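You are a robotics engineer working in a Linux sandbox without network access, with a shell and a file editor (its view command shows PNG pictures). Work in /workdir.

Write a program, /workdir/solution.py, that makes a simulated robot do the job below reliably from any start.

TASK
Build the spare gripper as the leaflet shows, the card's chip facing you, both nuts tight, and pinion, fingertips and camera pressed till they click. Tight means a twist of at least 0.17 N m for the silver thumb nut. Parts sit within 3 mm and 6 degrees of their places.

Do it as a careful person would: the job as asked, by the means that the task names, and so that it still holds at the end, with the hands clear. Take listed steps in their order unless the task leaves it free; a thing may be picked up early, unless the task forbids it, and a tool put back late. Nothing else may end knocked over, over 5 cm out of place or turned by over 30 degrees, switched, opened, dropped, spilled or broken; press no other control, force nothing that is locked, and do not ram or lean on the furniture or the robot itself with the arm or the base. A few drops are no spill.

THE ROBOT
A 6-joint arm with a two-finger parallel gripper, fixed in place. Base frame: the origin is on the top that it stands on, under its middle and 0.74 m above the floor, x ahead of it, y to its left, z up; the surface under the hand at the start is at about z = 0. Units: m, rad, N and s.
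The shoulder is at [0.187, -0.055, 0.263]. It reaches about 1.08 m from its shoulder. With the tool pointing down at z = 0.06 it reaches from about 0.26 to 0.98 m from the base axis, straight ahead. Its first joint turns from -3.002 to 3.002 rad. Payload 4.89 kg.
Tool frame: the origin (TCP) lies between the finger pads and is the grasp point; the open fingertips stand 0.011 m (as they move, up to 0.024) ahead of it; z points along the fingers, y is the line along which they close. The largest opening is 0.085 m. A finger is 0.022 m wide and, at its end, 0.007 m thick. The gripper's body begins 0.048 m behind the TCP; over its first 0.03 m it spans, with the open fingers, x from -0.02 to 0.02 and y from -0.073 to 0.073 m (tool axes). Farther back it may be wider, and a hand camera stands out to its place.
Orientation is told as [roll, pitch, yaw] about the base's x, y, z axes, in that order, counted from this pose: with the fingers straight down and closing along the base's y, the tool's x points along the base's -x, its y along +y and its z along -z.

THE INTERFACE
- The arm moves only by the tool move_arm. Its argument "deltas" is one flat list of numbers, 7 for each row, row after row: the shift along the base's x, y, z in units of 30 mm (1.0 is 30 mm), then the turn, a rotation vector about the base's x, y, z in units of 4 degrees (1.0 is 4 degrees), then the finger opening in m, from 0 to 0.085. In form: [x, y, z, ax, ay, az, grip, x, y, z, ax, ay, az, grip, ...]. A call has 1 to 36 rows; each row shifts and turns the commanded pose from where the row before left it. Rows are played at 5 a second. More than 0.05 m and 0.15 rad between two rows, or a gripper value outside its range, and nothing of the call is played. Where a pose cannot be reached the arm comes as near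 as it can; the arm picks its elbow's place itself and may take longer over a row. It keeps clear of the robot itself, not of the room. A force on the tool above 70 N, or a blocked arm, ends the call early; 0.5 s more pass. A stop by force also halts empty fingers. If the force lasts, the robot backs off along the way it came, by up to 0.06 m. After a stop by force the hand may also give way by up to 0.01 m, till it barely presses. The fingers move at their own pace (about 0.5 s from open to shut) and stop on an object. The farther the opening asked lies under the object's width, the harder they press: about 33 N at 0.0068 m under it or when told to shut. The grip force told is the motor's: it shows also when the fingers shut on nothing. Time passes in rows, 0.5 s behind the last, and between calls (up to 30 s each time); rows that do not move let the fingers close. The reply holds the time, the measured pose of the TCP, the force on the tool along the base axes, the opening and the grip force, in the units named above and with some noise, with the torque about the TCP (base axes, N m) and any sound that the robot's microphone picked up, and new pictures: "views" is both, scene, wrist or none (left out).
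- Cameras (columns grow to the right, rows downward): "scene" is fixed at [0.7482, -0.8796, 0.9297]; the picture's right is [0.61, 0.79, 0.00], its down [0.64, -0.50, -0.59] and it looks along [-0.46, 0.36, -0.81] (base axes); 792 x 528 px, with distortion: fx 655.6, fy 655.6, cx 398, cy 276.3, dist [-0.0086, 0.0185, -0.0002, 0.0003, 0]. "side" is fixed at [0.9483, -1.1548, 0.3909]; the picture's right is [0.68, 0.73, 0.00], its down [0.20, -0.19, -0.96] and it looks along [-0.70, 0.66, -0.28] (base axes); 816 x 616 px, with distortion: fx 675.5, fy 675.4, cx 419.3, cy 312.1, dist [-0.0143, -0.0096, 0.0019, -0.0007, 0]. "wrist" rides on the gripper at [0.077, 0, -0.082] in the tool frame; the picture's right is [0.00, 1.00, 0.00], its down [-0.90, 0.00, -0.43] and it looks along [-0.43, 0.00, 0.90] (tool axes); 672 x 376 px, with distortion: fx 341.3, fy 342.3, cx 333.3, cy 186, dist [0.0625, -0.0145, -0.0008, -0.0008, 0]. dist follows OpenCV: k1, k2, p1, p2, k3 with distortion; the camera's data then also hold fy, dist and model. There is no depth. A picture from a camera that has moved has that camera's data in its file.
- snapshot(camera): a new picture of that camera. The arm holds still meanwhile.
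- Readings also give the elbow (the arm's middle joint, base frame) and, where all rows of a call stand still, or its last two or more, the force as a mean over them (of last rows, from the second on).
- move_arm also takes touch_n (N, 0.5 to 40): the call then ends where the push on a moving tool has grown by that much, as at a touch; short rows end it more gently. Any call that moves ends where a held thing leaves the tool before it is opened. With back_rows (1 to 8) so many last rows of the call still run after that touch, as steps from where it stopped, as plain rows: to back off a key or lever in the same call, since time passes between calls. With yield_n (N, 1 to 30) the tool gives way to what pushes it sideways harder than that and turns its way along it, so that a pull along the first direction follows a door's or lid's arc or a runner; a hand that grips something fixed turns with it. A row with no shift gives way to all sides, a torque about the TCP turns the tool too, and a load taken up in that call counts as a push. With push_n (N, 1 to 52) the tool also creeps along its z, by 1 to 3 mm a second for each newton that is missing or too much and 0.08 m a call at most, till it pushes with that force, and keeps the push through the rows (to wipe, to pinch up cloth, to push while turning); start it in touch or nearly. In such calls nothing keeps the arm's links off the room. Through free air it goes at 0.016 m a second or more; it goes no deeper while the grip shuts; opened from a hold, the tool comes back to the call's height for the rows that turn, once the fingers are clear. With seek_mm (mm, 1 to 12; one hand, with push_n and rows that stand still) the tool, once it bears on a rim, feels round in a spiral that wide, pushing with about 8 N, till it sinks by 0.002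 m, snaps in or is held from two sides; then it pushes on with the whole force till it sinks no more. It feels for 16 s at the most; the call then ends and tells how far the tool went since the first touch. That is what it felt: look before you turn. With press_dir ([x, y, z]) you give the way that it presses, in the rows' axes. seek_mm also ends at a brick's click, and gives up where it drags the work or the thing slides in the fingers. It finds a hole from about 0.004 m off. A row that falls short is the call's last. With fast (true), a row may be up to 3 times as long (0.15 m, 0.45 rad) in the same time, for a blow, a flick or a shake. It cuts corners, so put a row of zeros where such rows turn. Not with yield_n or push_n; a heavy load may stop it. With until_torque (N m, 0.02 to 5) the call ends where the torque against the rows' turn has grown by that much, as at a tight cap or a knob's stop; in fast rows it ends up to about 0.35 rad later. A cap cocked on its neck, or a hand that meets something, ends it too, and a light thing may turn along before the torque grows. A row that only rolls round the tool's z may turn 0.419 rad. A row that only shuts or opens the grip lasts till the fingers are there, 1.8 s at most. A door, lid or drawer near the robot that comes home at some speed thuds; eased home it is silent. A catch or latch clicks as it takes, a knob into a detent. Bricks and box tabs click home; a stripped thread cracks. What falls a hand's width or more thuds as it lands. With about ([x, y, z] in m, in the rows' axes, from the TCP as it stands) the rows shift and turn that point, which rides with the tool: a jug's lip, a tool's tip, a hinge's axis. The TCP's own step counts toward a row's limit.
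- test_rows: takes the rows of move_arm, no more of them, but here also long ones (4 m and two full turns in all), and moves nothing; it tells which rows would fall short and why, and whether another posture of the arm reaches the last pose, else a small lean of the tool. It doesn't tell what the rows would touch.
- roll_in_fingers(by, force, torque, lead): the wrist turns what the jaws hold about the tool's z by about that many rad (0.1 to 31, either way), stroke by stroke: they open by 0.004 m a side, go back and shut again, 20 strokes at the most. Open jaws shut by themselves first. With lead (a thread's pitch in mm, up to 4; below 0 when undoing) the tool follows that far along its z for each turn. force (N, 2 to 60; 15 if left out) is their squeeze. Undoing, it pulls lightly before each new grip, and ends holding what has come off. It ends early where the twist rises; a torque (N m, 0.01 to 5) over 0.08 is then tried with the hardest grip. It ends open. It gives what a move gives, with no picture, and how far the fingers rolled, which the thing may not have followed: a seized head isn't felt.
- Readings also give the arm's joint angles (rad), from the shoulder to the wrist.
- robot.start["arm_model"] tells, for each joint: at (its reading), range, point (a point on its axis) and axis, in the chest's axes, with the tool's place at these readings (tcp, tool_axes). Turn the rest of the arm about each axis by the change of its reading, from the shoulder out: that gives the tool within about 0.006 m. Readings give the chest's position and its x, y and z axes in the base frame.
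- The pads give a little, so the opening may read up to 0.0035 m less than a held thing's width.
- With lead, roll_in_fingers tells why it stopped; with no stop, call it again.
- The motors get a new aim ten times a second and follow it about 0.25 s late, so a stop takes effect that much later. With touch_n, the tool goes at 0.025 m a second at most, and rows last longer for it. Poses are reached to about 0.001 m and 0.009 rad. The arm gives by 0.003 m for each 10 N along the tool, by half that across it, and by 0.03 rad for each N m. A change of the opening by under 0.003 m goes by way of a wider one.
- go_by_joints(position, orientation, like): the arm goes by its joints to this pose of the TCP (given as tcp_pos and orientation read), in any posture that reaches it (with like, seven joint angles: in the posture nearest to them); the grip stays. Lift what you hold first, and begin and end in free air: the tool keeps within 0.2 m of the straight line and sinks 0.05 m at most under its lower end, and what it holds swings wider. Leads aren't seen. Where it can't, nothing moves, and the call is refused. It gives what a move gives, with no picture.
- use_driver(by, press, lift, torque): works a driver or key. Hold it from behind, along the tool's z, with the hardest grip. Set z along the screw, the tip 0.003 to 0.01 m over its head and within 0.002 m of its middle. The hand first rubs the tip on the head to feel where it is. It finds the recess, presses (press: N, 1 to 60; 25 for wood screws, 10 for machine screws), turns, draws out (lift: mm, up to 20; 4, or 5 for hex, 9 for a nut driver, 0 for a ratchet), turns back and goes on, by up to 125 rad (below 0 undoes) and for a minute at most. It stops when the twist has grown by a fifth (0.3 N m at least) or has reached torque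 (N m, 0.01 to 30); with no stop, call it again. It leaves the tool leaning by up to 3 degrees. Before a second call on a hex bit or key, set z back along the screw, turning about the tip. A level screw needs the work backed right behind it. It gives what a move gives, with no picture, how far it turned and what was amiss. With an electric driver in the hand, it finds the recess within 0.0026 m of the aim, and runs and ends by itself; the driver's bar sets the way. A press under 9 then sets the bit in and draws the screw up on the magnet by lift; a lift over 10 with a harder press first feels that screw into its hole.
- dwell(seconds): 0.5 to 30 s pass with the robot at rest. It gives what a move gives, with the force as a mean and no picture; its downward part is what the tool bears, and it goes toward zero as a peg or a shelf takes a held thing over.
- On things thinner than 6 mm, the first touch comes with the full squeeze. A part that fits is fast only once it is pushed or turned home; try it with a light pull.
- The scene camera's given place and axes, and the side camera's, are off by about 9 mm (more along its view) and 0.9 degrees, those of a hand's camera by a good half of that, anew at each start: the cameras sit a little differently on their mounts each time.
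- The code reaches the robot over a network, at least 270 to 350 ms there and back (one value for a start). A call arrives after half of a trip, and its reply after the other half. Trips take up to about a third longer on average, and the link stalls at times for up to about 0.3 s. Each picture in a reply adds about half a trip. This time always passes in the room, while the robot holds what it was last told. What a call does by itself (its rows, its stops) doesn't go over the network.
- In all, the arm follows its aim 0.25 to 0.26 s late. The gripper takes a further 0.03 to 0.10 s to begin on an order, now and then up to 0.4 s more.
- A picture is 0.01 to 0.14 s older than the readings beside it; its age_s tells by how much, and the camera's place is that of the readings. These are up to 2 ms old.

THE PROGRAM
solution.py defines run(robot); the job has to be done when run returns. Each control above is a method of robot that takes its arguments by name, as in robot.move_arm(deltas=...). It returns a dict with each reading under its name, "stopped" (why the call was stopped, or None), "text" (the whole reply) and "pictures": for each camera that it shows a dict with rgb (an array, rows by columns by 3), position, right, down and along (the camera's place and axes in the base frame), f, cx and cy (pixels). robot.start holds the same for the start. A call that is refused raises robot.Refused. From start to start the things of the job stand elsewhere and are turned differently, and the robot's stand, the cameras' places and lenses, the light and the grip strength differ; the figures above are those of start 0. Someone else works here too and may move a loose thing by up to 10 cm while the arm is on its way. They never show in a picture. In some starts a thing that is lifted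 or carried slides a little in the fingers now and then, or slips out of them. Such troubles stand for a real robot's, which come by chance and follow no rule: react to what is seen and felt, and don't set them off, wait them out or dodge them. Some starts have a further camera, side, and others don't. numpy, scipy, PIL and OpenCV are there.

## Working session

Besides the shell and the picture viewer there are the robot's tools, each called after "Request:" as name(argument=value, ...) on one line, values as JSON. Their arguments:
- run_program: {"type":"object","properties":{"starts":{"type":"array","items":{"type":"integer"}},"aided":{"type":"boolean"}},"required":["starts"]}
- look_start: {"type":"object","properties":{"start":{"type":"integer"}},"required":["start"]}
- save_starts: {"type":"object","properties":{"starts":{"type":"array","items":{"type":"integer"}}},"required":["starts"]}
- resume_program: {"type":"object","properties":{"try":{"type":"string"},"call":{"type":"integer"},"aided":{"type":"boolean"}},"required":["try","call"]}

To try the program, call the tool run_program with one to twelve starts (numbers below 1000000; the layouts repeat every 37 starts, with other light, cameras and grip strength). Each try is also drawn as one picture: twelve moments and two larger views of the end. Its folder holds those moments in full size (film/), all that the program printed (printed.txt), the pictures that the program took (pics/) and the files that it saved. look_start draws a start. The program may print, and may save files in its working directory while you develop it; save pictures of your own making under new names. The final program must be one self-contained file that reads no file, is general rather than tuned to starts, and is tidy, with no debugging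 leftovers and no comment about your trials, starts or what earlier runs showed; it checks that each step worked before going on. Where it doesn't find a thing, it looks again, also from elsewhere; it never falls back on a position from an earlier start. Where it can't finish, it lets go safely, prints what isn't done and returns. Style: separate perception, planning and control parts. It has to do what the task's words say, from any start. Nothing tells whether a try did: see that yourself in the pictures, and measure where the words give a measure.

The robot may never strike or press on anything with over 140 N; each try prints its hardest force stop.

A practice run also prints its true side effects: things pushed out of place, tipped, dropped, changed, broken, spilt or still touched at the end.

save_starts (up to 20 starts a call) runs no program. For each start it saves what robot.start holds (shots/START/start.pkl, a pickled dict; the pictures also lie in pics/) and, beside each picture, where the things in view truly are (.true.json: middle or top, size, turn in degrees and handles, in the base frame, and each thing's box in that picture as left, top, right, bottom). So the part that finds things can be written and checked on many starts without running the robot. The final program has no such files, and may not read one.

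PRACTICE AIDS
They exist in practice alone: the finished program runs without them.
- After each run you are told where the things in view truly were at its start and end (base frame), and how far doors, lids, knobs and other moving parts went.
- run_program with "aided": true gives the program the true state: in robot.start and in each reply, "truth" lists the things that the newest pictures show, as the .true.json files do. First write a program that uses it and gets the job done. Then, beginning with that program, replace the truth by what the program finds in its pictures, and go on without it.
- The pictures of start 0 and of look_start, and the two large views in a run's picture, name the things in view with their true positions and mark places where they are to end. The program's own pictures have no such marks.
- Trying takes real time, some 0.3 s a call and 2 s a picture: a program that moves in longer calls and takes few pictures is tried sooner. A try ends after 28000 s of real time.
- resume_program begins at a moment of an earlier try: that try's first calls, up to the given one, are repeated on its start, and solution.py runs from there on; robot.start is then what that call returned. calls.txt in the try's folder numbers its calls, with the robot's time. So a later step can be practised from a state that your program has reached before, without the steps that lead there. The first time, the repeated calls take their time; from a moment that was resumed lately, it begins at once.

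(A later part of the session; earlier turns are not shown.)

```bash
cd /workdir; cat src/10_geometry.py src/20_shape.py src/30_kit.py
```

```text
"""Builds the spare gripper as its leaflet shows.

The file has five parts: geometry, the shapes of the kit, perception, planning and control.
Lengths are in metres and angles in radians, except in the drawings of the shapes (millimetres).
A pose is a 4 x 4 matrix.
"""
import heapq
import itertools
import re
from dataclasses import dataclass, field, replace
from functools import cached_property, lru_cache, partial

import cv2
import numpy as np
from scipy.spatial import ConvexHull
from scipy.spatial.distance import cdist
from scipy.spatial.transform import Rotation

# ======================================================================================
# Geometry
# ======================================================================================

MM = 1e-3
DEG = np.pi / 180


def pose(position=(0, 0, 0), turn=(0, 0, 0)):
    """The pose with this position and this rotation vector."""
    result = np.eye(4)
    result[:3, :3] = cv2.Rodrigues(np.array(turn, float))[0]
    result[:3, 3] = position
    return result


def upright(x, y, z=0.0, yaw=0.0):
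    return pose((x, y, z), (0, 0, yaw))


def inverse(frame):
    result = np.eye(4)
    result[:3, :3] = frame[:3, :3].T
    result[:3, 3] = -frame[:3, :3].T @ frame[:3, 3]
    return result


def apply(frame, points):
    return np.asarray(points, float) @ frame[:3, :3].T + frame[:3, 3]


def shifted(frame, shift):
    result = frame.copy()
    result[:3, 3] += shift
    return result


def raised(frame, height):
    return shifted(frame, (0, 0, height))


def turn_between(start, end):
    """The rotation vector, in the outer axes, that takes one pose's axes to another's."""
    return Rotation.from_matrix(end[:3, :3] @ start[:3, :3].T).as_rotvec()


def alike(first, second, way, turn):
    return norm(first[:3, 3] - second[:3, 3]) < way and norm(turn_between(first, second)) < turn


def yaw_of(frame):
    return float(np.arctan2(-frame[0, 1], frame[1, 1]))


def slant_of(frame):
    """How far a thing's z is from pointing up."""
    return float(np.arccos(np.clip(frame[2, 2], -1, 1)))


def lean_of(tool):
    """How far the fingers are from pointing down."""
    return np.pi - slant_of(tool)


def wrap(angle, period=2 * np.pi):
    return (angle + period / 2) % period - period / 2


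def norm(vectors):
    return np.sqrt(np.einsum("...k,...k", vectors, vectors))


def unit(vectors):
    return vectors / np.maximum(norm(vectors)[..., None], 1e-12)


FINGERS_DOWN = pose(turn=(0, np.pi, 0))


def tool_pose(position, yaw=0.0, pitch=0.0):
    """Fingers down, closing along the base's y at yaw 0; pitch leans them about that line."""
    return upright(*position, yaw) @ pose(turn=(0, pitch, 0)) @ FINGERS_DOWN


# ======================================================================================
# Shapes: unions of convex solids, with the edges that a camera can see of them
# ======================================================================================

@dataclass
class Solid:
    corners: np.ndarray
    colour: str
    edges: list = field(default_factory=list)
    cylinder: tuple = None

    def planes(self):
        return np.unique(np.round(ConvexHull(self.corners).equations, 7), axis=0)


def loft(lower, upper, colour):
    """The solid between two polygons whose corners correspond."""
    lower, upper = np.array(lower, float) * MM, np.array(upper, float) * MM
    edges = []
    for i in range(len(lower)):
        edges += [(lower[i - 1], lower[i]), (upper[i - 1], upper[i]), (lower[i], upper[i])]
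    return Solid(np.vstack([lower, upper]), colour, edges)


def rectangle(x, y, length, width, z):
    return [(x + a * length / 2, y + b * width / 2, z) for a, b in ((-1, -1), (1, -1), (1, 1), (-1, 1))]


def box(x, y, length, width, bottom, top, colour):
    return loft(rectangle(x, y, length, width, bottom), rectangle(x, y, length, width, top), colour)


def circle(x, y, diameter, z, sides=16):
    angles = (np.arange(sides) + 0.5) * 2 * np.pi / sides
    return np.c_[x + diameter / 2 * np.cos(angles), y + diameter / 2 * np.sin(angles), np.full(sides, z)]


def cylinder(x, y, diameter, bottom, top, colour):
    corners = np.vstack([circle(x, y, diameter, bottom), circle(x, y, diameter, top)])
    return Solid(corners * MM, colour, cylinder=tuple(np.array([x, y, diameter / 2, bottom, top]) * MM))


class Shape:
    """Solids, and outlines on their faces (the rims of holes), sampled for matching with pictures."""

    def __init__(self, solids, outlines=(), spacing=1.5):
        self.solids = solids
        self.spacing = spacing * MM
        self.corners = np.vstack([solid.corners for solid in solids])
        self.low, self.high = self.corners.min(0), self.corners.max(0)
        self.middle = (self.low + self.high) / 2
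        self.radius = norm(self.corners - self.middle).max()
        self._stack_planes()
        self._sample_edges([np.array(outline, float) * MM for outline in outlines])

    def _stack_planes(self):
        planes = [solid.planes() for solid in self.solids]
        self.planes = np.zeros((len(planes), max(map(len, planes)), 4), np.float32)
        self.planes[:, :, 3] = -1
        for i, rows in enumerate(planes):
            self.planes[i, :len(rows)] = rows

    def _steps(self, length, least=1):
        count = max(least, int(length / self.spacing))
        return (np.arange(count) + 0.5) / count

    def _line(self, start, end):
        along = self._steps(norm(end - start))[:, None]
        return np.c_[start + along * (end - start), np.tile(unit(end - start), (len(along), 1))]

    def _ring(self, x, y, radius, z):
        angles = self._steps(2 * np.pi * radius, 12) * 2 * np.pi
        cos, sin, zero = np.cos(angles), np.sin(angles), 0 * angles
        return np.c_[x + radius * cos, y + radius * sin, z + zero, -sin, cos, zero]

    def _sample_edges(self, outlines):
        samples = [self._line(outline[i - 1], outline[i]) for outline in outlines for i in range(len(outline))]
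        flanks = []
        for solid in self.solids:
            for start, end in solid.edges:
                line = self._line(start, end)
                samples.append(line[self._is_crease(line[:, :3], line[:, 3:])])
            if solid.cylinder:
                x, y, radius, bottom, top = solid.cylinder
                samples += [self._ring(x, y, radius, z) for z in (bottom, top)]
                heights = bottom + self._steps(top - bottom) * (top - bottom)
                flanks += [(x, y, z, side * radius) for z in heights for side in (-1, 1)]
        self.edge_points, self.edge_tangents = np.hsplit(np.vstack(samples), 2)
        self.flanks = np.array(flanks).reshape(-1, 4)
        self.surface_points = np.vstack([self.corners, self.edge_points, self.flanks[::4, :3]])
        self.sparse_points = np.vstack([self.corners, self.edge_points[::max(1, round(6 * MM / self.spacing))]])

    @cached_property
    def centre(self):
        """Its centre of mass."""
        volumes = [ConvexHull(solid.corners).volume for solid in self.solids]
        return np.average([solid.corners.mean(0) for solid in self.solids], axis=0, weights=volumes)

    def steady_faces(self, jolt=9 * DEG):
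        """The planes of its hull on which it stays lying, even when it is tipped by the jolt."""
        planes = ConvexHull(self.corners).equations
        normals, offsets = planes[:, :3], planes[:, 3]
        depths = -(normals @ self.centre + offsets)[:, None]
        sines = np.sqrt(np.maximum(0, 1 - (normals @ normals.T) ** 2))
        overhangs = (self.centre + depths * normals) @ normals.T + offsets + np.tan(jolt) * depths * sines
        return planes[overhangs.max(1) < 1e-6]

    def _heights(self, points):
        """The height of each point over each face of each solid."""
        normals = self.planes[:, :, :3].reshape(-1, 3)
        heights = points.astype(np.float32) @ normals.T
        return heights.reshape((len(points),) + self.planes.shape[:2]) + self.planes[:, :, 3]

    def distance(self, points):
        """How far, at least, each point lies outside the shape (below zero: inside)."""
        return self._heights(points).max(2).min(1)

    def _is_crease(self, points, tangents):
        """False where an edge is buried or runs flush between two solids."""
        first = unit(np.cross(tangents, (0.31, 0.52, 0.8)))
        second = np.cross(tangents, first)
        angles = (np.arange(36) * np.pi / 18)[:, None, None]
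        probes = points + 0.2 * MM * (np.cos(angles) * first + np.sin(angles) * second)
        inside = (self.distance(probes.reshape(-1, 3)) < 0).reshape(36, -1).sum(0)
        return (abs(inside - 18) > 1) & (inside < 35)

    def _passages(self, points, ends, margin):
        """Where lines from the points (0) through the ends (1) enter and leave each solid, grown by the margin."""
        start = self._heights(points) - np.float32(margin)
        rate = self._heights(ends) - np.float32(margin) - start
        crossing = -start / np.where(abs(rate) < 1e-9, np.float32(1e-9), rate)
        return np.where(rate <= -1e-9, crossing, 0).max(2), np.where(rate > -1e-9, crossing, 1).min(2)

    def hides(self, points, eye, margin=-0.15 * MM):
        """Which of the points the shape, grown by the margin, hides from the eye (all in its frame)."""
        enter, leave = self._passages(points, eye[None], margin)
        return (np.maximum(enter, 0) < np.minimum(leave, 1)).any(1)

    def way_out(self, points, direction, margin):
        """How far the points must go in a direction till the shape, grown by the margin, lies behind them all."""
        enter, leave = self._passages(points, points + direction, margin)
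        return float(leave[np.maximum(enter, 0) < leave].max(initial=0.0))

    def edges(self, eye):
        """Points and tangents of all edges, with the cylinders' flanks as the eye sees them."""
        centres, radii = self.flanks[:, :3], self.flanks[:, 3:]
        toward = (eye - centres) * (1, 1, 0)
        reach = np.maximum(norm(toward)[:, None], abs(radii) + 1e-6)
        toward = toward / reach
        across = np.cross((0, 0, 1), toward)
        flanks = centres + radii ** 2 / reach * toward + radii * np.sqrt(1 - (radii / reach) ** 2) * across
        upward = np.tile((0.0, 0.0, 1.0), (len(flanks), 1))
        return np.vstack([self.edge_points, flanks]), np.vstack([self.edge_tangents, upward])


# ======================================================================================
# The kit: each thing stands on z = 0 of its own frame, as it does on the bench
# ======================================================================================

@dataclass(eq=False)
class Kind:
    name: str
    shape: Shape
    colour: str
    period: float  # the turn about its z after which it is the same again; 0 for a round thing
    reversible: bool = False  # the same when upside down
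    stands: bool = True  # steady when set upright on the bench

    @cached_property
    def rests(self):
        """The ways in which it can lie on a level plane through the origin; the first is upright."""
        downs = [(1, 0, 0)]
        downs += [(0, 1, 0)] if self.period > 0 else []
        downs += [(-1, 0, 0), (0, -1, 0)] if self.period > np.pi else []
        downs += [] if self.reversible else [(0, 0, 1)]
        faces = self.shape.steady_faces()
        found = [np.eye(4)]
        for down in downs:
            face = faces[np.argmax(faces[:, :3] @ down)]
            if face[:3] @ down > 0.8:
                turn = Rotation.align_vectors([(0, 0, -1)], [face[:3]])[0]
                found.append(pose((0, 0, -face[3]), turn.as_rotvec()))
        return found


@dataclass(eq=False)
class Thing:
    kind: Kind
    frame: np.ndarray

    @property
    def middle(self):
        return apply(self.frame, self.kind.shape.middle)

    @property
    def corners(self):
        return apply(self.frame, self.kind.shape.corners)

    def at(self, frame):
        return Thing(self.kind, frame)

    def distance(self, points):
        return self.kind.shape.distance(apply(inverse(self.frame), points))

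    def apart_from(self, things):
        """The things, without this one or another estimate of it."""
        return [other for other in things if other.kind is not self.kind or norm(other.middle - self.middle) > 7 * MM]


def draw_housing():
    """x points to the front, y along the racks."""
    solids = [box(0, 0, 97.1, 138.4, 0, 7.3, "silver"), box(3, 0, 130, 47.8, 26.6, 33.2, "dark"),
              cylinder(0, 0, 33, 33.2, 43.3, "dark"), box(56.2, 0, 18.4, 30.5, 33.2, 51.5, "dark"),
              box(-54, 0, 10, 44.9, 33.2, 48.45, "dark")]
    for side in (-1, 1):
        solids += [box(0, side * 59.05, 55.6, 73.5, 26.1, 61.5, "dark"),
                   box(side * 30.9, side * 35, 21.8, 21.6, 46.3, 61.5, "dark"),
                   box(0, side * 44, 24.7, 7.2, 61.5, 65.3, "dark"),
                   cylinder(0, side * 30, 5.5, 61.5, 92.75, "silver"),
                   cylinder(0, side * 87, 4.6, 61.5, 72, "silver"),
                   cylinder(side * 32, side * 35, 4.6, 61.5, 72, "silver")]
        for end in (-1, 1):
            solids += [cylinder(end * 40.3, side * 59.9, 9.3, 7.3, 11.9, "silver"),
                       box(end * 25.9, side * 64.05, 3.8, 27.5, 61.5, 65.4, "dark")]
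    mouths = [circle(0, 0, 26.1, 43.3, 32), rectangle(56.2, 0, 9.5, 20.75, 51.5), rectangle(-54, 0, 2.5, 36.9, 48.45)]
    return Shape(solids, mouths, spacing=2.5)


def draw_sleeve(diameter, height, bore, colour):
    return Shape([cylinder(0, 0, diameter, 0, height, colour)], [circle(0, 0, bore, z) for z in (0, height)], 1.0)


def draw_motor():
    return Shape([cylinder(0, 0, 24.6, 0, 15.5, "silver"), cylinder(0, 0, 24.6, 15.5, 27.5, "brass"),
                  cylinder(0, 0, 3.8, 27.5, 36.3, "silver")])


def draw_rack():
    return Shape([box(-57, -0.2, 19.85, 34.4, 0, 14.6, "white"), box(9.9, -12.6, 113.9, 9.65, 0, 9.6, "white"),
                  box(-56.9, 5.5, 11.6, 11.3, 14.6, 30.6, "white")])


def draw_cover():
    holes = [circle(x, 0, 7.2, z) for x in (-30, 30) for z in (0, 7.7)]
    return Shape([box(0, 0, 91.7, 55.7, 0, 7.7, "teal")], holes, spacing=2.0)


def draw_nut():
    return Shape([cylinder(0, 0, 13.6, 0, 6.6, "silver"), cylinder(0, 0, 23.9, 6.6, 16.8, "silver")],
                 [circle(0, 0, 9.65, 16.8), circle(0, 0, 7.2, 0)], spacing=1.2)


def draw_bracket():
    return Shape([box(0, 0, 19.7, 7.8, 0, 59.2, "silver"), box(0, 0, 27.5, 17, 59.2, 63.4, "silver"),
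                  box(0, 0, 15.4, 7.8, 63.4, 72.6, "silver")])


def draw_card():
    """The chip is on the side of -y."""
    return Shape([box(0, 0, 35.8, 1.6, 0, 45.7, "green"), box(0, -1.5, 14, 1.4, 16.4, 30.2, "dark")])


def draw_finger():
    """It leans toward +x."""
    profile = [(-15, 17), (5, 17), (14.85, 46.2), (14.85, 59.35), (-1.1, 59.35)]
    arm = loft(*([(x, y, z) for x, z in profile] for y in (-9.75, 9.75)), "orange")
    return Shape([box(-5, 0, 19.9, 19.5, 0, 17, "orange"), arm, box(6.95, 0, 7.6, 13.4, 59.35, 72.6, "orange")],
                 [rectangle(-5, 0, 12.6, 12.6, 0)])


def draw_fingertip():
    mouth, seam = rectangle(0, 0, 8.6, 14.6, 0), rectangle(0, 0, 15.7, 21.9, 14)
    return Shape([box(0, 0, 15.7, 21.9, 0, 23.15, "dark")], [mouth, seam], spacing=1.2)


def draw_camera():
    lenses = [cylinder(x, 0, 12.3, 27, 29, "silver") for x in (-10, 10)]
    return Shape([box(0, 0, 31.8, 23.4, 0, 10.6, "dark"), box(0, 0, 40.3, 23.4, 10.6, 27, "dark")] + lenses,
                 [rectangle(0, 0, 16.6, 8.6, 0)])


def draw_holder():
    return Shape([box(0, 0, 140, 50, 0, 7.7, "wood"), box(-35, 0, 48.5, 12.1, 7.7, 23.5, "wood"),
                  box(40, 0, 32, 20, 7.7, 23.5, "wood")], spacing=2.0)


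def draw_leaflet():
    """It leans back from its lower edge, toward -x."""
    profile = [(0, 0), (-150.5, 260.7), (-152.6, 259.5), (-2.8, 0)]
    return Shape([loft(*([(x, y, z) for x, z in profile] for y in (-211, 211)), "paper")], spacing=8.0)


def draw_base_plate():
    """The plate that the arm stands on, with the room that the robot keeps round it."""
    return Shape([box(20, -45, 270, 350, 66, 105, "dark")], spacing=4.0)


def draw_palm():
    """The robot's own palm, camera and wrist flange, in the tool's frame."""
    return Shape([box(0, 0, 40, 60, -72, -62, "dark"), box(0, 0, 75, 85, -150, -72, "dark"),
                  box(62, 0, 66, 34, -130, -72, "dark"), box(-50, 0, 30, 40, -140, -95, "dark")], spacing=6.0)


@lru_cache(maxsize=None)
def jaws_at(opening_mm):
    """The robot's own fingers and their links, in the tool's frame."""
    pad, tip = opening_mm / 2, fingertip_lead(opening_mm * MM) / MM
    links = [((22, pad, pad + 7.5, tip), (22, pad, pad + 7.5, tip - 38)),
             ((15, pad + 6, pad + 13, tip - 4), (27, pad + 2, pad + 32, tip - 48)),
             ((39, pad + 1, pad + 14, tip - 39), (39, 6, 20, -78)),
             ((27, pad + 18, pad + 32, tip - 48), (27, 50, 69, -62 - 0.3 * opening_mm))]
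    solids = [loft(*(rectangle(0, side * (inner + outer) / 2, width, outer - inner, z)
                     for width, inner, outer, z in ends), "dark") for ends in links for side in (-1, 1)]
    return Kind("jaws", Shape(solids, spacing=3.0), "dark", np.pi)


def fingertip_lead(opening):
    """How far the fingertips stand ahead of the TCP: each finger swings on a link."""
    return float(np.sqrt(0.0575 ** 2 - (opening / 2 - 0.0057) ** 2) - 0.033)


PALM = Kind("palm", draw_palm(), "dark", 2 * np.pi)
BASE_PLATE = Kind("base plate", draw_base_plate(), "dark", 2 * np.pi)
LEAFLET = Kind("leaflet", draw_leaflet(), "paper", 2 * np.pi)
HOUSING = Kind("housing", draw_housing(), "dark", 2 * np.pi)
HOLDER = Kind("holder", draw_holder(), "wood", 2 * np.pi)
MOTOR = Kind("motor", draw_motor(), "brass", 0)
PINION = Kind("pinion", draw_sleeve(23.5, 8.9, 4.35, "brass"), "brass", 0, reversible=True)
SPACER = Kind("spacer", draw_sleeve(13.7, 11.4, 6.75, "blue"), "blue", 0, reversible=True)
ROLLER = Kind("roller", draw_sleeve(15.6, 8.3, 6.07, "silver"), "silver", 0, reversible=True)
STOP = Kind("end stop", draw_sleeve(13.85, 13.2, 5.75, "red"), "red", 0, reversible=True)
RACK = Kind("rack", draw_rack(), "white", 2 * np.pi)
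COVER = Kind("cover", draw_cover(), "teal", np.pi, reversible=True)
NUT = Kind("thumb nut", draw_nut(), "silver", 0)
BRACKET = Kind("bracket", draw_bracket(), "silver", np.pi, stands=False)
CARD = Kind("card", draw_card(), "green", 2 * np.pi, stands=False)
FINGER = Kind("finger", draw_finger(), "orange", 2 * np.pi)
TIP = Kind("fingertip", draw_fingertip(), "dark", np.pi)
CAMERA = Kind("camera", draw_camera(), "dark", np.pi)
SLOTS = {CARD: (-35, 0, 8), BRACKET: (40, 0, 8)}  # where they stand in the holder


def in_slot(holder, kind):
    return Thing(kind, holder.frame @ pose(np.array(SLOTS[kind]) * MM))
```

```bash
cd /workdir; cat src/40_perception.py
```

```text
# ======================================================================================
# Perception: things are found by their colours and edges, then fitted to the edges
# ======================================================================================

# The logarithms of red over green and of blue over green, counted from the bench's colour.
HUES = {"red": (1.16, -0.11), "orange": (0.75, -1.0), "brass": (0.3, -1.1), "wood": (0.3, -0.6),
        "green": (-0.65, -0.58), "teal": (-0.96, -0.03), "blue": (-0.38, 0.65)}
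DIRECTIONS = 8
FIXED = 1e-7

# How far a fit may shift a thing along its pivot's axes, and turn it about them.
ON_A_SURFACE = (0.02, 0.02, FIXED, FIXED, FIXED, 0.3)
ANYHOW = (0.01, 0.01, 0.01, 0.3, 0.3, 0.3)
IN_A_SLOT = (1 * MM, 1 * MM, FIXED, 0.1, 0.01, 0.03)
ON_ITS_SEAT = (0.3 * MM, 0.3 * MM, 2 * MM, 0.01, 0.01, 0.02)
ON_ITS_RUNNER = (0.3 * MM, 5 * MM, 0.1 * MM, 0.003, 0.003, 0.005)
HELD_FAST = (0.3 * MM, 0.3 * MM, 0.3 * MM, 0.003, 0.003, 0.005)
BETWEEN_THE_PADS = (1 * MM, 0.3 * MM, 2 * MM, 0.005, 0.05, 0.005)
CAMERA_PLAY = (0.006, 0.006, 0.006, 0.01, 0.01, 0.01)


class View:
    """A picture, its camera, and what rides in front of that camera."""

    def __init__(self, picture, riders=(), correction=np.eye(4)):
        self.told = np.eye(4)
        axes = np.array([picture["right"], picture["down"], picture["along"]], float).T
        self.told[:3, :3] = Rotation.from_matrix(axes).as_matrix()
        self.told[:3, 3] = picture["position"]
        self.camera = self.told @ correction
        self.focal = np.array([picture["f"], picture.get("fy", picture["f"])], float)
        self.centre = np.array([picture["cx"], picture["cy"]], float)
        self.distortion = np.array(picture.get("dist", np.zeros(5)), float)
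        self.image = cv2.GaussianBlur(np.asarray(picture["rgb"], np.float32), (0, 0), 0.6)
        self.size = np.array(self.image.shape[1::-1])
        self.riders = list(riders)
        self.masks = {}

    @property
    def eye(self):
        return self.camera[:3, 3]

    def pixels_of(self, points, camera=None):
        local = apply(inverse(self.camera if camera is None else camera), points)
        depth = np.maximum(local[..., 2], 1e-3)
        x, y = local[..., 0] / depth, local[..., 1] / depth
        k1, k2, p1, p2, k3 = self.distortion
        square = np.minimum(x * x + y * y, 2.0)
        radial = 1 + square * (k1 + square * (k2 + square * k3))
        bent = [x * radial + 2 * p1 * x * y + p2 * (square + 2 * x * x),
                y * radial + 2 * p2 * x * y + p1 * (square + 2 * y * y)]
        return np.stack(bent, -1) * self.focal + self.centre

    def points_at(self, pixels, height):
        """Where the pixels' rays meet a level plane."""
        matrix = np.array([[self.focal[0], 0, self.centre[0]], [0, self.focal[1], self.centre[1]], [0, 0, 1]])
        flat = cv2.undistortPoints(np.array(pixels, float).reshape(-1, 1, 2), matrix, self.distortion)[:, 0]
        rays = np.c_[flat, np.ones(len(flat))] @ self.camera[:3, :3].T
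        return self.eye + rays * ((height - self.eye[2]) / np.minimum(rays[:, 2], -0.05))[:, None]

    def holds(self, pixels, border=4):
        return ((pixels > border) & (pixels < self.size - 1 - border)).all(-1)

    def read(self, chart, pixels):
        spots = np.clip(np.rint(pixels).astype(int), 0, self.size - 1)
        return chart[spots[..., 1], spots[..., 0]]

    def scale_at(self, point):
        """Pixels for each metre."""
        return self.focal[0] / max((point - self.eye) @ self.camera[:3, 2], 0.05)

    def silhouette(self, things):
        mask = np.zeros(self.image.shape[:2], np.uint8)
        for thing in things:
            for solid in thing.kind.shape.solids:
                corners = apply(thing.frame, solid.corners)
                corners = corners[(corners - self.eye) @ self.camera[:3, 2] > 0.02]
                if len(corners) > 2:
                    outline = cv2.convexHull(np.rint(self.pixels_of(corners)).astype(np.int32))
                    cv2.fillConvexPoly(mask, outline, 1)
        return mask > 0

    @cached_property
    def gradients(self):
        return np.stack([cv2.Sobel(self.image, -1, *order, scale=1 / 8) for order in ((1, 0), (0, 1))], -1)

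    @cached_property
    def steepness(self):
        return np.sqrt((self.gradients ** 2).sum((2, 3)) / 3)

    @cached_property
    def grain(self):
        return max(0.7, float(np.percentile(self.steepness, 30)))

    @cached_property
    def edge_charts(self):
        """For each direction, how much of an edge across that direction lies at or beside each pixel."""
        rise = self.steepness - 0.8 * cv2.GaussianBlur(self.steepness, (0, 0), 2.0) - self.grain
        strength = np.maximum(rise, 0) / (abs(rise) + self.grain)
        charts = []
        for angle in np.arange(DIRECTIONS) * np.pi / DIRECTIONS:
            across = self.gradients @ np.float32([np.cos(angle), np.sin(angle)])
            share = (across ** 2).mean(2) / (self.steepness ** 2 + 1e-6)
            charts.append(cv2.dilate(strength * share ** 4, np.ones((3, 3), np.uint8)))
        return np.stack(charts)

    def edginess(self, pixels, normals):
        """From 0 to 1: how much of an edge across each normal lies at or beside each pixel."""
        spots = np.clip(np.rint(pixels).astype(int), 0, self.size - 1)
        return self.edge_charts[direction_of(normals), spots[..., 1], spots[..., 0]]

    @cached_property
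    def smooth(self):
        return cv2.blur(self.steepness, (7, 7)) < 2.5 * self.grain

    @cached_property
    def tints(self):
        """For each pixel: red over green, blue over green and brightness, counted from the bench's."""
        plain = self.image[self.smooth]
        bench = np.median(plain[plain[:, 1] > 0.6 * np.percentile(plain[:, 1], 80)], axis=0)
        ratio = np.log((self.image + 3) / (bench + 3))
        return np.stack([ratio[..., 0] - ratio[..., 1], ratio[..., 2] - ratio[..., 1], ratio.mean(2)], -1)

    def coloured(self, colour):
        if colour not in self.masks:
            self.masks[colour] = self._coloured(colour)
        return self.masks[colour]

    def _coloured(self, colour):
        hue, brightness = self.tints[..., :2], self.tints[..., 2]
        if colour in HUES:
            a, b = np.array(HUES[colour]) / np.dot(HUES[colour], HUES[colour])
            along = hue @ (a, b)
            return (along > 0.45) & (abs(hue @ (-b, a)) < 0.35 * along)
        grey = norm(hue) < 0.3
        if colour == "paper":
            warmth = cv2.blur(hue[..., 0] - hue[..., 1], (3, 3))
            return grey & (((warmth > 0.07) & (brightness > -0.2)) | (brightness > 0.35))
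        return grey & {"dark": brightness < -0.4, "silver": brightness > -1.3, "white": brightness > 0.0}[colour]

    @cached_property
    def bench(self):
        """The pixels within the outline of the bench's top."""
        plain = self.smooth & (norm(self.tints[..., :2]) < 0.07) & (abs(self.tints[..., 2]) < 0.45)
        plain = cv2.morphologyEx(plain.astype(np.uint8), cv2.MORPH_OPEN, np.ones((9, 9), np.uint8))
        mask = np.zeros_like(plain)
        if plain.any():
            cv2.fillConvexPoly(mask, cv2.convexHull(cv2.findNonZero(plain)), 1)
        return mask > 0


def grown(mask, pixels):
    size = 2 * int(pixels) + 1
    return cv2.dilate(mask.astype(np.uint8), np.ones((size, size), np.uint8)) > 0


def visible_edges(view, thing, others=()):
    """The thing's edges that the view should show: points in its frame, their pixels, and normals there."""
    shape = thing.kind.shape
    eye = apply(inverse(thing.frame), view.eye)
    points, tangents = shape.edges(eye)
    placed = apply(thing.frame, points)
    pixels = view.pixels_of(placed)
    along = view.pixels_of(apply(thing.frame, points + tangents * MM)) - pixels
    seen = view.holds(pixels) & (norm(along) > 0.25 * MM * view.scale_at(thing.middle))
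    seen[seen] = ~shape.hides(points[seen], eye)
    sight = unit(thing.middle - view.eye)
    for other in list(others) + view.riders if seen.any() else ():
        toward = other.middle - view.eye
        if norm(toward - toward @ sight * sight) < other.kind.shape.radius + shape.radius:
            local = inverse(other.frame)
            margin = 1.0 * MM if other in view.riders else -0.15 * MM
            seen[seen] = ~other.kind.shape.hides(apply(local, placed[seen]), apply(local, view.eye), margin)
    return points[seen], pixels[seen], unit(along[seen] @ ((0, 1), (-1, 0)))


def nearest_edges(view, pixels, normals, reach):
    """How far along each normal the picture has its nearest clear edge, and how much that edge counts."""
    steps = np.arange(-reach - 1, reach + 1.01, 0.5)
    profiles = 0
    for aside in (-1, 0, 1):
        line = (pixels + aside * normals @ ((0, 1), (-1, 0)))[:, None] + steps[:, None] * normals[:, None]
        profiles = profiles + cv2.remap(view.image, line.astype(np.float32), None, cv2.INTER_CUBIC,
                                        borderMode=cv2.BORDER_REPLICATE) / 3
    slopes = norm(profiles[:, 2:] - profiles[:, :-2]) / np.sqrt(3)
    before, here, after, steps = slopes[:, :-2], slopes[:, 1:-1], slopes[:, 2:], steps[2:-2]
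    peaks = (here >= before) & (here > after) & (here > max(2.0, 1.5 * view.grain))
    merits = peaks * np.sqrt(here) * np.exp(-0.5 * (steps / (0.6 * reach)) ** 2)
    best = np.arange(len(pixels)), merits.argmax(1)
    bend = np.minimum(before[best] - 2 * here[best] + after[best], -1e-6)
    offsets = steps[best[1]] + 0.5 * np.clip(0.5 * (before[best] - after[best]) / bend, -0.5, 0.5)
    return offsets, peaks[best] * here[best] / (here[best] + 5)


def common_shift(view, pixels, normals, reach):
    """Like nearest_edges, for edges that may all be far off by the same shift."""
    steps = np.arange(-reach, reach + 1)
    shifts = np.stack(np.meshgrid(steps, steps), -1).reshape(-1, 2)
    few = slice(None, None, 1 + len(pixels) // 250)
    marks = view.edginess(pixels[few] + shifts[:, None], normals[few]).mean(1)
    best = shifts[np.argmax(marks * (1 - 0.15 * norm(shifts) / reach))]
    return normals @ best, np.ones(len(pixels))


def edge_equations(view, thing, others, pivot, reach):
    """How far the thing's edges lie from the picture's, and how that goes with its pose and the camera's."""
    points, pixels, normals = visible_edges(view, thing, others)
    if len(points) < 8:
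        return np.zeros((0, 12)), np.zeros(0), np.zeros(0)
    offsets, weights = (nearest_edges if reach < 10 else common_shift)(view, pixels, normals, reach)
    placed = apply(thing.frame, points)
    changes = [pose(change[:3], change[3:]) for change in np.eye(6) * 1e-5]
    moved = [view.pixels_of(apply(pivot @ change @ inverse(pivot), placed)) for change in changes]
    moved += [view.pixels_of(placed, view.camera @ change) for change in changes]
    return ((np.array(moved) - pixels) * normals).sum(2).T / 1e-5, offsets, weights


def fit(thing, views, others=(), freedom=ON_A_SURFACE, pivot=None, reaches=(4, 3, 2, 1.5), camera_freedom=None):
    """The thing moved onto the views' edges, as far as it is free to shift and turn along the pivot's axes.

    With camera_freedom, the place of the views' camera on its mount is corrected as well.
    """
    stiffness = (0.4 / np.r_[freedom, camera_freedom or (FIXED,) * 6]) ** 2
    pivot = pose(thing.middle) if pivot is None else pivot
    others = thing.apart_from(others)
    total = np.zeros(12)
    for reach in reaches if views else ():
        equations = [edge_equations(view, thing, others, pivot, reach) for view in views]
        slopes, offsets, weights = map(np.concatenate, zip(*equations))
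        step = np.zeros(12)
        for spread in reach * np.array([1, 0.5, 0.3, 0.2, 0.2, 0.2]):
            trust = weights ** 2 / (1 + ((offsets - slopes @ step) / spread) ** 2)
            step = np.linalg.solve(slopes.T @ (slopes * trust[:, None]) + np.diag(stiffness),
                                   slopes.T @ (trust * offsets) - stiffness * total)
        total += step
        moved = pivot @ pose(step[:3], step[3:6])
        thing, pivot = thing.at(moved @ inverse(pivot) @ thing.frame), moved
        for view in views if camera_freedom else ():
            view.camera = view.camera @ pose(step[6:9], step[9:])
    return thing


def colour_share(view, kind, pixels, normals):
    """The share of these edge pixels beside which the view has the kind's colour."""
    beside = pixels + np.array([-2, 0, 2])[:, None, None] * normals
    return view.read(view.coloured(kind.colour), beside).any(0).sum() / max(1, len(pixels))


def edge_matches(view, thing, pixels, normals):
    """From 0 to 1 for each of these pixels of the thing's edges: how well the view bears out that edge."""
    offsets, weights = nearest_edges(view, pixels, normals, 3.0)
    near = np.exp(-0.5 * (offsets / max(0.8, 0.45 * MM * view.scale_at(thing.middle))) ** 2)
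    return near * (view.edginess(pixels, normals) > 0.1) * (weights > 0)


def edge_marks(view, thing, others):
    """From 0 to 1 for each edge point that the view should show: how well it bears out that edge and the colour."""
    points, pixels, normals = visible_edges(view, thing, thing.apart_from(others))
    if len(points) < min(30, 0.15 * len(thing.kind.shape.edge_points)):
        return np.zeros(0)
    return edge_matches(view, thing, pixels, normals) * min(1.0, colour_share(view, thing.kind, pixels, normals) / 0.6)


def support(thing, views, others=(), unseen=0.0):
    """The mean mark of the thing's edges, or the given value if the views can't show it."""
    marks = np.concatenate([edge_marks(view, thing, others) for view in views] + [[]])
    return float(marks.mean()) if len(marks) else unseen


def likeliest(guesses, views, others=()):
    """Of several poses of one thing, the one that accounts for the most edges and claims the fewest in vain."""
    return max(guesses, key=lambda guess: sum((edge_marks(view, guess, others) - 0.4).sum() for view in views))


def refit(part, views, others):
    """A loose part, fitted as freely as it can move where it is: flat on the bench, or leaning in a slot."""
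    if part.kind not in SLOTS or slant_of(part.frame) > 20 * DEG:
        return fit(part, views, others)
    frames = [part.frame @ pose(turn=(lean * DEG, 0, 0)) for lean in (0, -5, 5)]
    return likeliest([fit(part.at(frame), views, others, IN_A_SLOT, frame) for frame in frames], views, others)


def direction_of(vectors):
    """The number of the edge chart for edges across these directions in a picture."""
    return np.rint(np.arctan2(vectors[..., 1], vectors[..., 0]) * DIRECTIONS / np.pi).astype(int) % DIRECTIONS


@lru_cache(maxsize=None)
def sketch(shape, toward):
    """A few of the edges that are seen from a rough direction: their points, and points a step along them."""
    eye = shape.middle + 0.3 * unit(np.array(toward, float))
    points, tangents = shape.edges(eye)
    order = np.random.default_rng(0).permutation(len(points))[:300]
    order = order[norm(np.cross(tangents[order], unit(eye - points[order]))) > 0.3]
    order = order[~shape.hides(points[order], eye)][:80]
    return np.stack([points[order], points[order] + tangents[order] * MM])


@dataclass
class Zone:
    """A round patch of the bench."""
    middle: np.ndarray
    radius: float

    def holds(self, points):
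        return norm(points[..., :2] - self.middle[:2]) < self.radius


def suggestions(view, kind, rest, zone, free, count):
    """Poses with the given rest, in the zone and at free pixels, where the view has the kind's colour and edges."""
    shape = kind.shape
    main = max((solid for solid in shape.solids if solid.colour == kind.colour),
               key=lambda solid: np.ptp(solid.corners[:, :2], axis=0).prod())
    anchor = apply(rest, main.corners.mean(0))
    centred = shifted(rest, -anchor)
    scale = view.scale_at(view.points_at(view.centre, anchor[2])[0])
    seeds = free & grown(view.coloured(kind.colour), (8 if kind is CARD else 3) * MM * scale)
    if kind.colour in ("silver", "white"):
        seeds &= grown(view.steepness > 5 * view.grain, 7 * MM * scale)
    seeds = np.argwhere(seeds[::2, ::2])[:, ::-1] * 2
    seeds = seeds[zone.holds(view.points_at(seeds, anchor[2]))] if len(seeds) else seeds
    period = kind.period if abs(rest[2, 2]) > 0.99 else 2 * np.pi
    turn = min(12 * DEG, 3.0 / (scale * norm(apply(centred, shape.corners)[:, :2]).max()))
    yaws = np.linspace(0, period, int(period / turn) + 1, endpoint=False)
    turned = [upright(0, 0, 0, yaw) @ centred for yaw in yaws]
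    border = 200
    charts = np.pad(view.edge_charts * grown(view.bench, 15), ((0, 0), (border, border), (border, border)))
    strides = np.array([1, charts.shape[2]])
    tiles = (seeds // 56) @ (1, 1000)
    found = []
    for tile in np.unique(tiles):
        spots = seeds[tiles == tile]
        middle = spots.mean(0)
        place = view.points_at(middle, anchor[2])[0]
        for yaw, frame in zip(yaws, turned):
            toward = np.rint(5 * unit(view.eye - place) @ frame[:3, :3]).astype(int)
            pixels, further = view.pixels_of(apply(frame, sketch(shape, tuple(toward))) + place)
            offsets = np.clip(np.rint(pixels - middle).astype(int), -border, border) @ strides
            offsets += direction_of((further - pixels) @ ((0, 1), (-1, 0))) * charts[0].size
            marks = charts.take(((spots + border) @ strides)[:, None] + offsets).mean(1)
            found += [(marks[i], spots[i], yaw) for i in np.argsort(-marks)[:3 if period else 60]]
    chosen = []
    for mark, spot, yaw in sorted(found, key=lambda entry: -entry[0]):
        if mark < 0.1 or len(chosen) == count:
            break
        if all(norm(spot - other) > 8 * MM * scale or abs(wrap(yaw - other_yaw, period or 1)) > 0.5
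               for other, other_yaw in chosen):
            chosen.append((spot, yaw))
    return [Thing(kind, upright(*view.points_at(spot, anchor[2])[0], yaw) @ centred) for spot, yaw in chosen]


def overlap(first, second):
    """Whether two things would take up the same room."""
    distance = norm(first.middle - second.middle)
    if not 7 * MM < distance < first.kind.shape.radius + second.kind.shape.radius:
        return distance <= 7 * MM
    for one, other in ((first, second), (second, first)):
        shape = one.kind.shape
        probes = np.vstack([shape.edge_points] + [solid.corners.mean(0) for solid in shape.solids])
        if other.distance(apply(one.frame, probes)).min() < -2 * MM:
            return True
    return False


def detect(kind, views, known, zone, count=1, rests=(np.eye(4),), least=0.5, askew=False):
    """Up to so many things of a kind, clear of the known ones; the surest first.

    They lie flat on the bench, unless they may be askew: then also on or against the known things.
    """
    rated = []
    for view in views:
        free = view.bench & ~view.silhouette(view.riders + ([] if askew else list(known)))
        for guess in (guess for rest in rests for guess in suggestions(view, kind, rest, zone, free, 2 * count + 2)):
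            if any(norm(guess.middle - thing.middle) < 3 * MM and norm(turn_between(guess.frame, thing.frame)) < 0.2
                   for _, thing in rated):
                continue
            thing = fit(guess, [view], known, reaches=(4, 2))
            if support(thing, [view], known) > 0.7 * least:
                freedom, reaches = (ANYHOW, (8, 6, 4, 3, 2, 1.5)) if askew else (ON_A_SURFACE, (3, 2, 1.5))
                thing = fit(thing, views, known, freedom, reaches=reaches)
                rated.append((support(thing, views, known), thing))
    left = [thing for mark, thing in sorted(rated, key=lambda entry: -entry[0])
            if mark > least and not any(overlap(thing, other) for other in known if other.kind is not LEAFLET)]
    found = []
    while left and len(found) < count:
        found.append(likeliest([thing for thing in left if overlap(thing, left[0])], views, known))
        left = [thing for thing in left[1:] if not overlap(thing, found[-1])]
    return found


def find_leaflet(views, housing):
    """A list of the leaflet, found by the line along which a large pale sheet meets the bench; or of none."""
    rim = []
    for view in views:
        outlines = cv2.findContours(view.coloured("paper").astype(np.uint8), cv2.RETR_EXTERNAL, cv2.CHAIN_APPROX_NONE)[0]
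        for outline in outlines:
            pixels = outline[:, 0][view.holds(outline[:, 0])]
            if cv2.contourArea(cv2.convexHull(outline)) > 8000 and len(pixels):
                rim.append(view.points_at(pixels[::2], 0.0)[:, :2])
    if not rim:
        return []
    rim = np.vstack(rim) - housing.frame[:2, 3]
    best = (0, None)
    for yaw in yaw_of(housing.frame) + np.arange(-60, 60, 0.5) * DEG:
        ahead, along = (rim @ upright(0, 0, 0, yaw)[:2, :2]).T
        counts, bounds = np.histogram(ahead, np.arange(-0.6, -0.05, 2 * MM))
        counts = counts[1:] + counts[:-1]
        front = np.flatnonzero(counts > 0.6 * counts.max())[-1:]
        if len(front) and counts[front[0]] > best[0]:
            edge = bounds[front[0] + 1]
            ends = np.percentile(along[abs(ahead - edge) < 2 * MM], (1, 99))
            best = (counts[front[0]], upright(*housing.frame[:3, 3], yaw) @ pose((edge, ends.mean(), 0)))
    return [fit(Thing(LEAFLET, best[1]), views, reaches=(6, 4, 3))] if best[0] > 60 else []


def filled_holder(holder, views, known):
    """The holder, the right way round, with the card and the bracket that stand in it."""
    ways = []
    for yaw in (0, np.pi):
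        turned = fit(holder.at(holder.frame @ upright(0, 0, 0, yaw)), views, known)
        ways.append([turned] + [refit(in_slot(turned, kind), views, known + [turned]) for kind in SLOTS])
    return max(ways, key=lambda way: sum(support(thing, views, known + way) for thing in way))


def greenness(view, card, level, others):
    """How green the view shows the card's middle at a level (mm) over its foot; nan if it is hidden there."""
    grid = itertools.product((-4, -2, 0, 2, 4), (0,), (level - 2.5, level, level + 2.5))
    points = apply(card.frame, np.array(list(grid)) * MM)
    pixels = view.pixels_of(points)
    seen = view.holds(pixels)
    for other in card.apart_from(others) + view.riders:
        local = inverse(other.frame)
        seen &= ~other.kind.shape.hides(apply(local, points), apply(local, view.eye), MM)
    return -np.median(view.read(view.tints, pixels[seen])[:, 0]) if seen.sum() > 4 else np.nan


def chip_is_opposite(card, views, others=()):
    """Whether the views show that the card's chip is on the other side than its pose has it."""
    votes = 0.0
    for view in views:
        middle, top = (greenness(view, card, level, others) for level in (23, 38))
        frontal = unit(apply(inverse(card.frame), view.eye) - CARD.shape.middle)[1]
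        if np.isfinite(middle + top) and abs(frontal) > 0.3:
            votes += frontal if middle < 0.5 * top else -frontal
    return votes > 0


def righted(part, views, others):
    """A fallen part, with the end for its foot that the views bear out; the card's foot has the contacts."""
    over = part.at(part.frame @ pose((0, 0, part.kind.shape.high[2]), (0, np.pi, 0)))
    if part.kind is TIP:
        return likeliest([fit(way, views, others, reaches=(2,)) for way in (part, over)], views, others)
    if part.kind is not CARD:
        return part
    if np.nansum([greenness(view, part, 5, others) - greenness(view, over, 5, others) for view in views]) > 0:
        part = over
    return part.at(part.frame @ upright(0, 0, 0, np.pi)) if chip_is_opposite(part, views, others) else part


def find_on_seat(goal, depth, views, others):
    """A part on its pin or in its socket, however far down it has gone."""
    guesses = [goal.at(raised(goal.frame, lift)) for lift in np.arange(0, depth + 4 * MM, 4 * MM)]
    return likeliest([fit(guess, views, others, ON_ITS_SEAT) for guess in guesses], views, others)


def slid_guesses(part, view, pivot, count):
    """The slides and swings about the pivot, in the plane of the pads, at which the view has the part's edges."""
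    toward = np.rint(5 * unit(view.eye - part.middle) @ part.frame[:3, :3]).astype(int)
    points = apply(inverse(pivot) @ part.frame, sketch(part.kind.shape, tuple(toward)))
    slides = np.array(list(itertools.product(np.arange(-8, 8.1, 0.8), (0,), np.arange(-6, 18.1, 1.0)))) * MM
    swings = np.arange(-20, 21, 2) * DEG
    marks = []
    for swing in swings:
        pixels, further = view.pixels_of(apply(pivot, apply(pose(turn=(0, swing, 0)), points)[:, None] + slides[:, None]))
        marks.append(view.edginess(pixels, (further - pixels) @ ((0, 1), (-1, 0))).mean(1))
    chosen = []
    for index in np.argsort(-np.ravel(marks))[:400]:
        moved = pose(slides[index % len(slides)], (0, swings[index // len(slides)], 0))
        if all(norm(apply(moved - other, points[0])).max() > 3 * MM for other in chosen):
            chosen.append(moved)
    return [pivot @ moved for moved in chosen[:count]]


def edge_lengths(view, thing):
    """The length of the thing's edges that the view bears out, and that it should show; edges in line count once."""
    _, pixels, normals = visible_edges(view, thing)
    if not len(pixels):
        return 0.0, 1.0
    step = thing.kind.shape.spacing * view.scale_at(thing.middle)
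    lengths = step / np.maximum(0, 1 - cdist(pixels, pixels) / step).sum(1)
    return edge_matches(view, thing, pixels, normals) @ lengths, lengths.sum()


def find_slid(part, view, pivot):
    """A held part, if it has clearly slid or swung about the pivot between the pads. Else None."""
    stayed = fit(part, [view], (), HELD_FAST, pivot, (3, 2, 1.5))
    guesses = [fit(part.at(moved @ inverse(pivot) @ part.frame), [view], (), BETWEEN_THE_PADS, moved, (3, 2, 1.5))
               for moved in [pivot] + slid_guesses(part, view, pivot, 8)]
    slid = max(guesses, key=lambda guess: np.dot(edge_lengths(view, guess), (1, -0.4)))
    borne_out, shown = np.transpose([edge_lengths(view, thing) for thing in (stayed, slid)])
    shares = [colour_share(view, part.kind, *visible_edges(view, thing)[1:]) for thing in (stayed, slid)]
    if borne_out[1] <= 1.1 * borne_out[0] or shares[1] < shares[0] - 0.12:
        return None
    before, mark = borne_out / shown
    way = norm(view.pixels_of(slid.corners) - view.pixels_of(part.corners)).max()
    foot_has_swung = part.kind.shape.high[2] > 0.04 and norm((slid.frame - part.frame)[:2, 3]) > 1.5 * MM
    signs = (way > 10 and mark > max(0.5, before + 0.15),
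             way > 4 and mark > max(0.8, before + 0.2),
             foot_has_swung and mark > max(0.7, before + 0.06))
    return slid if any(signs) else None
```

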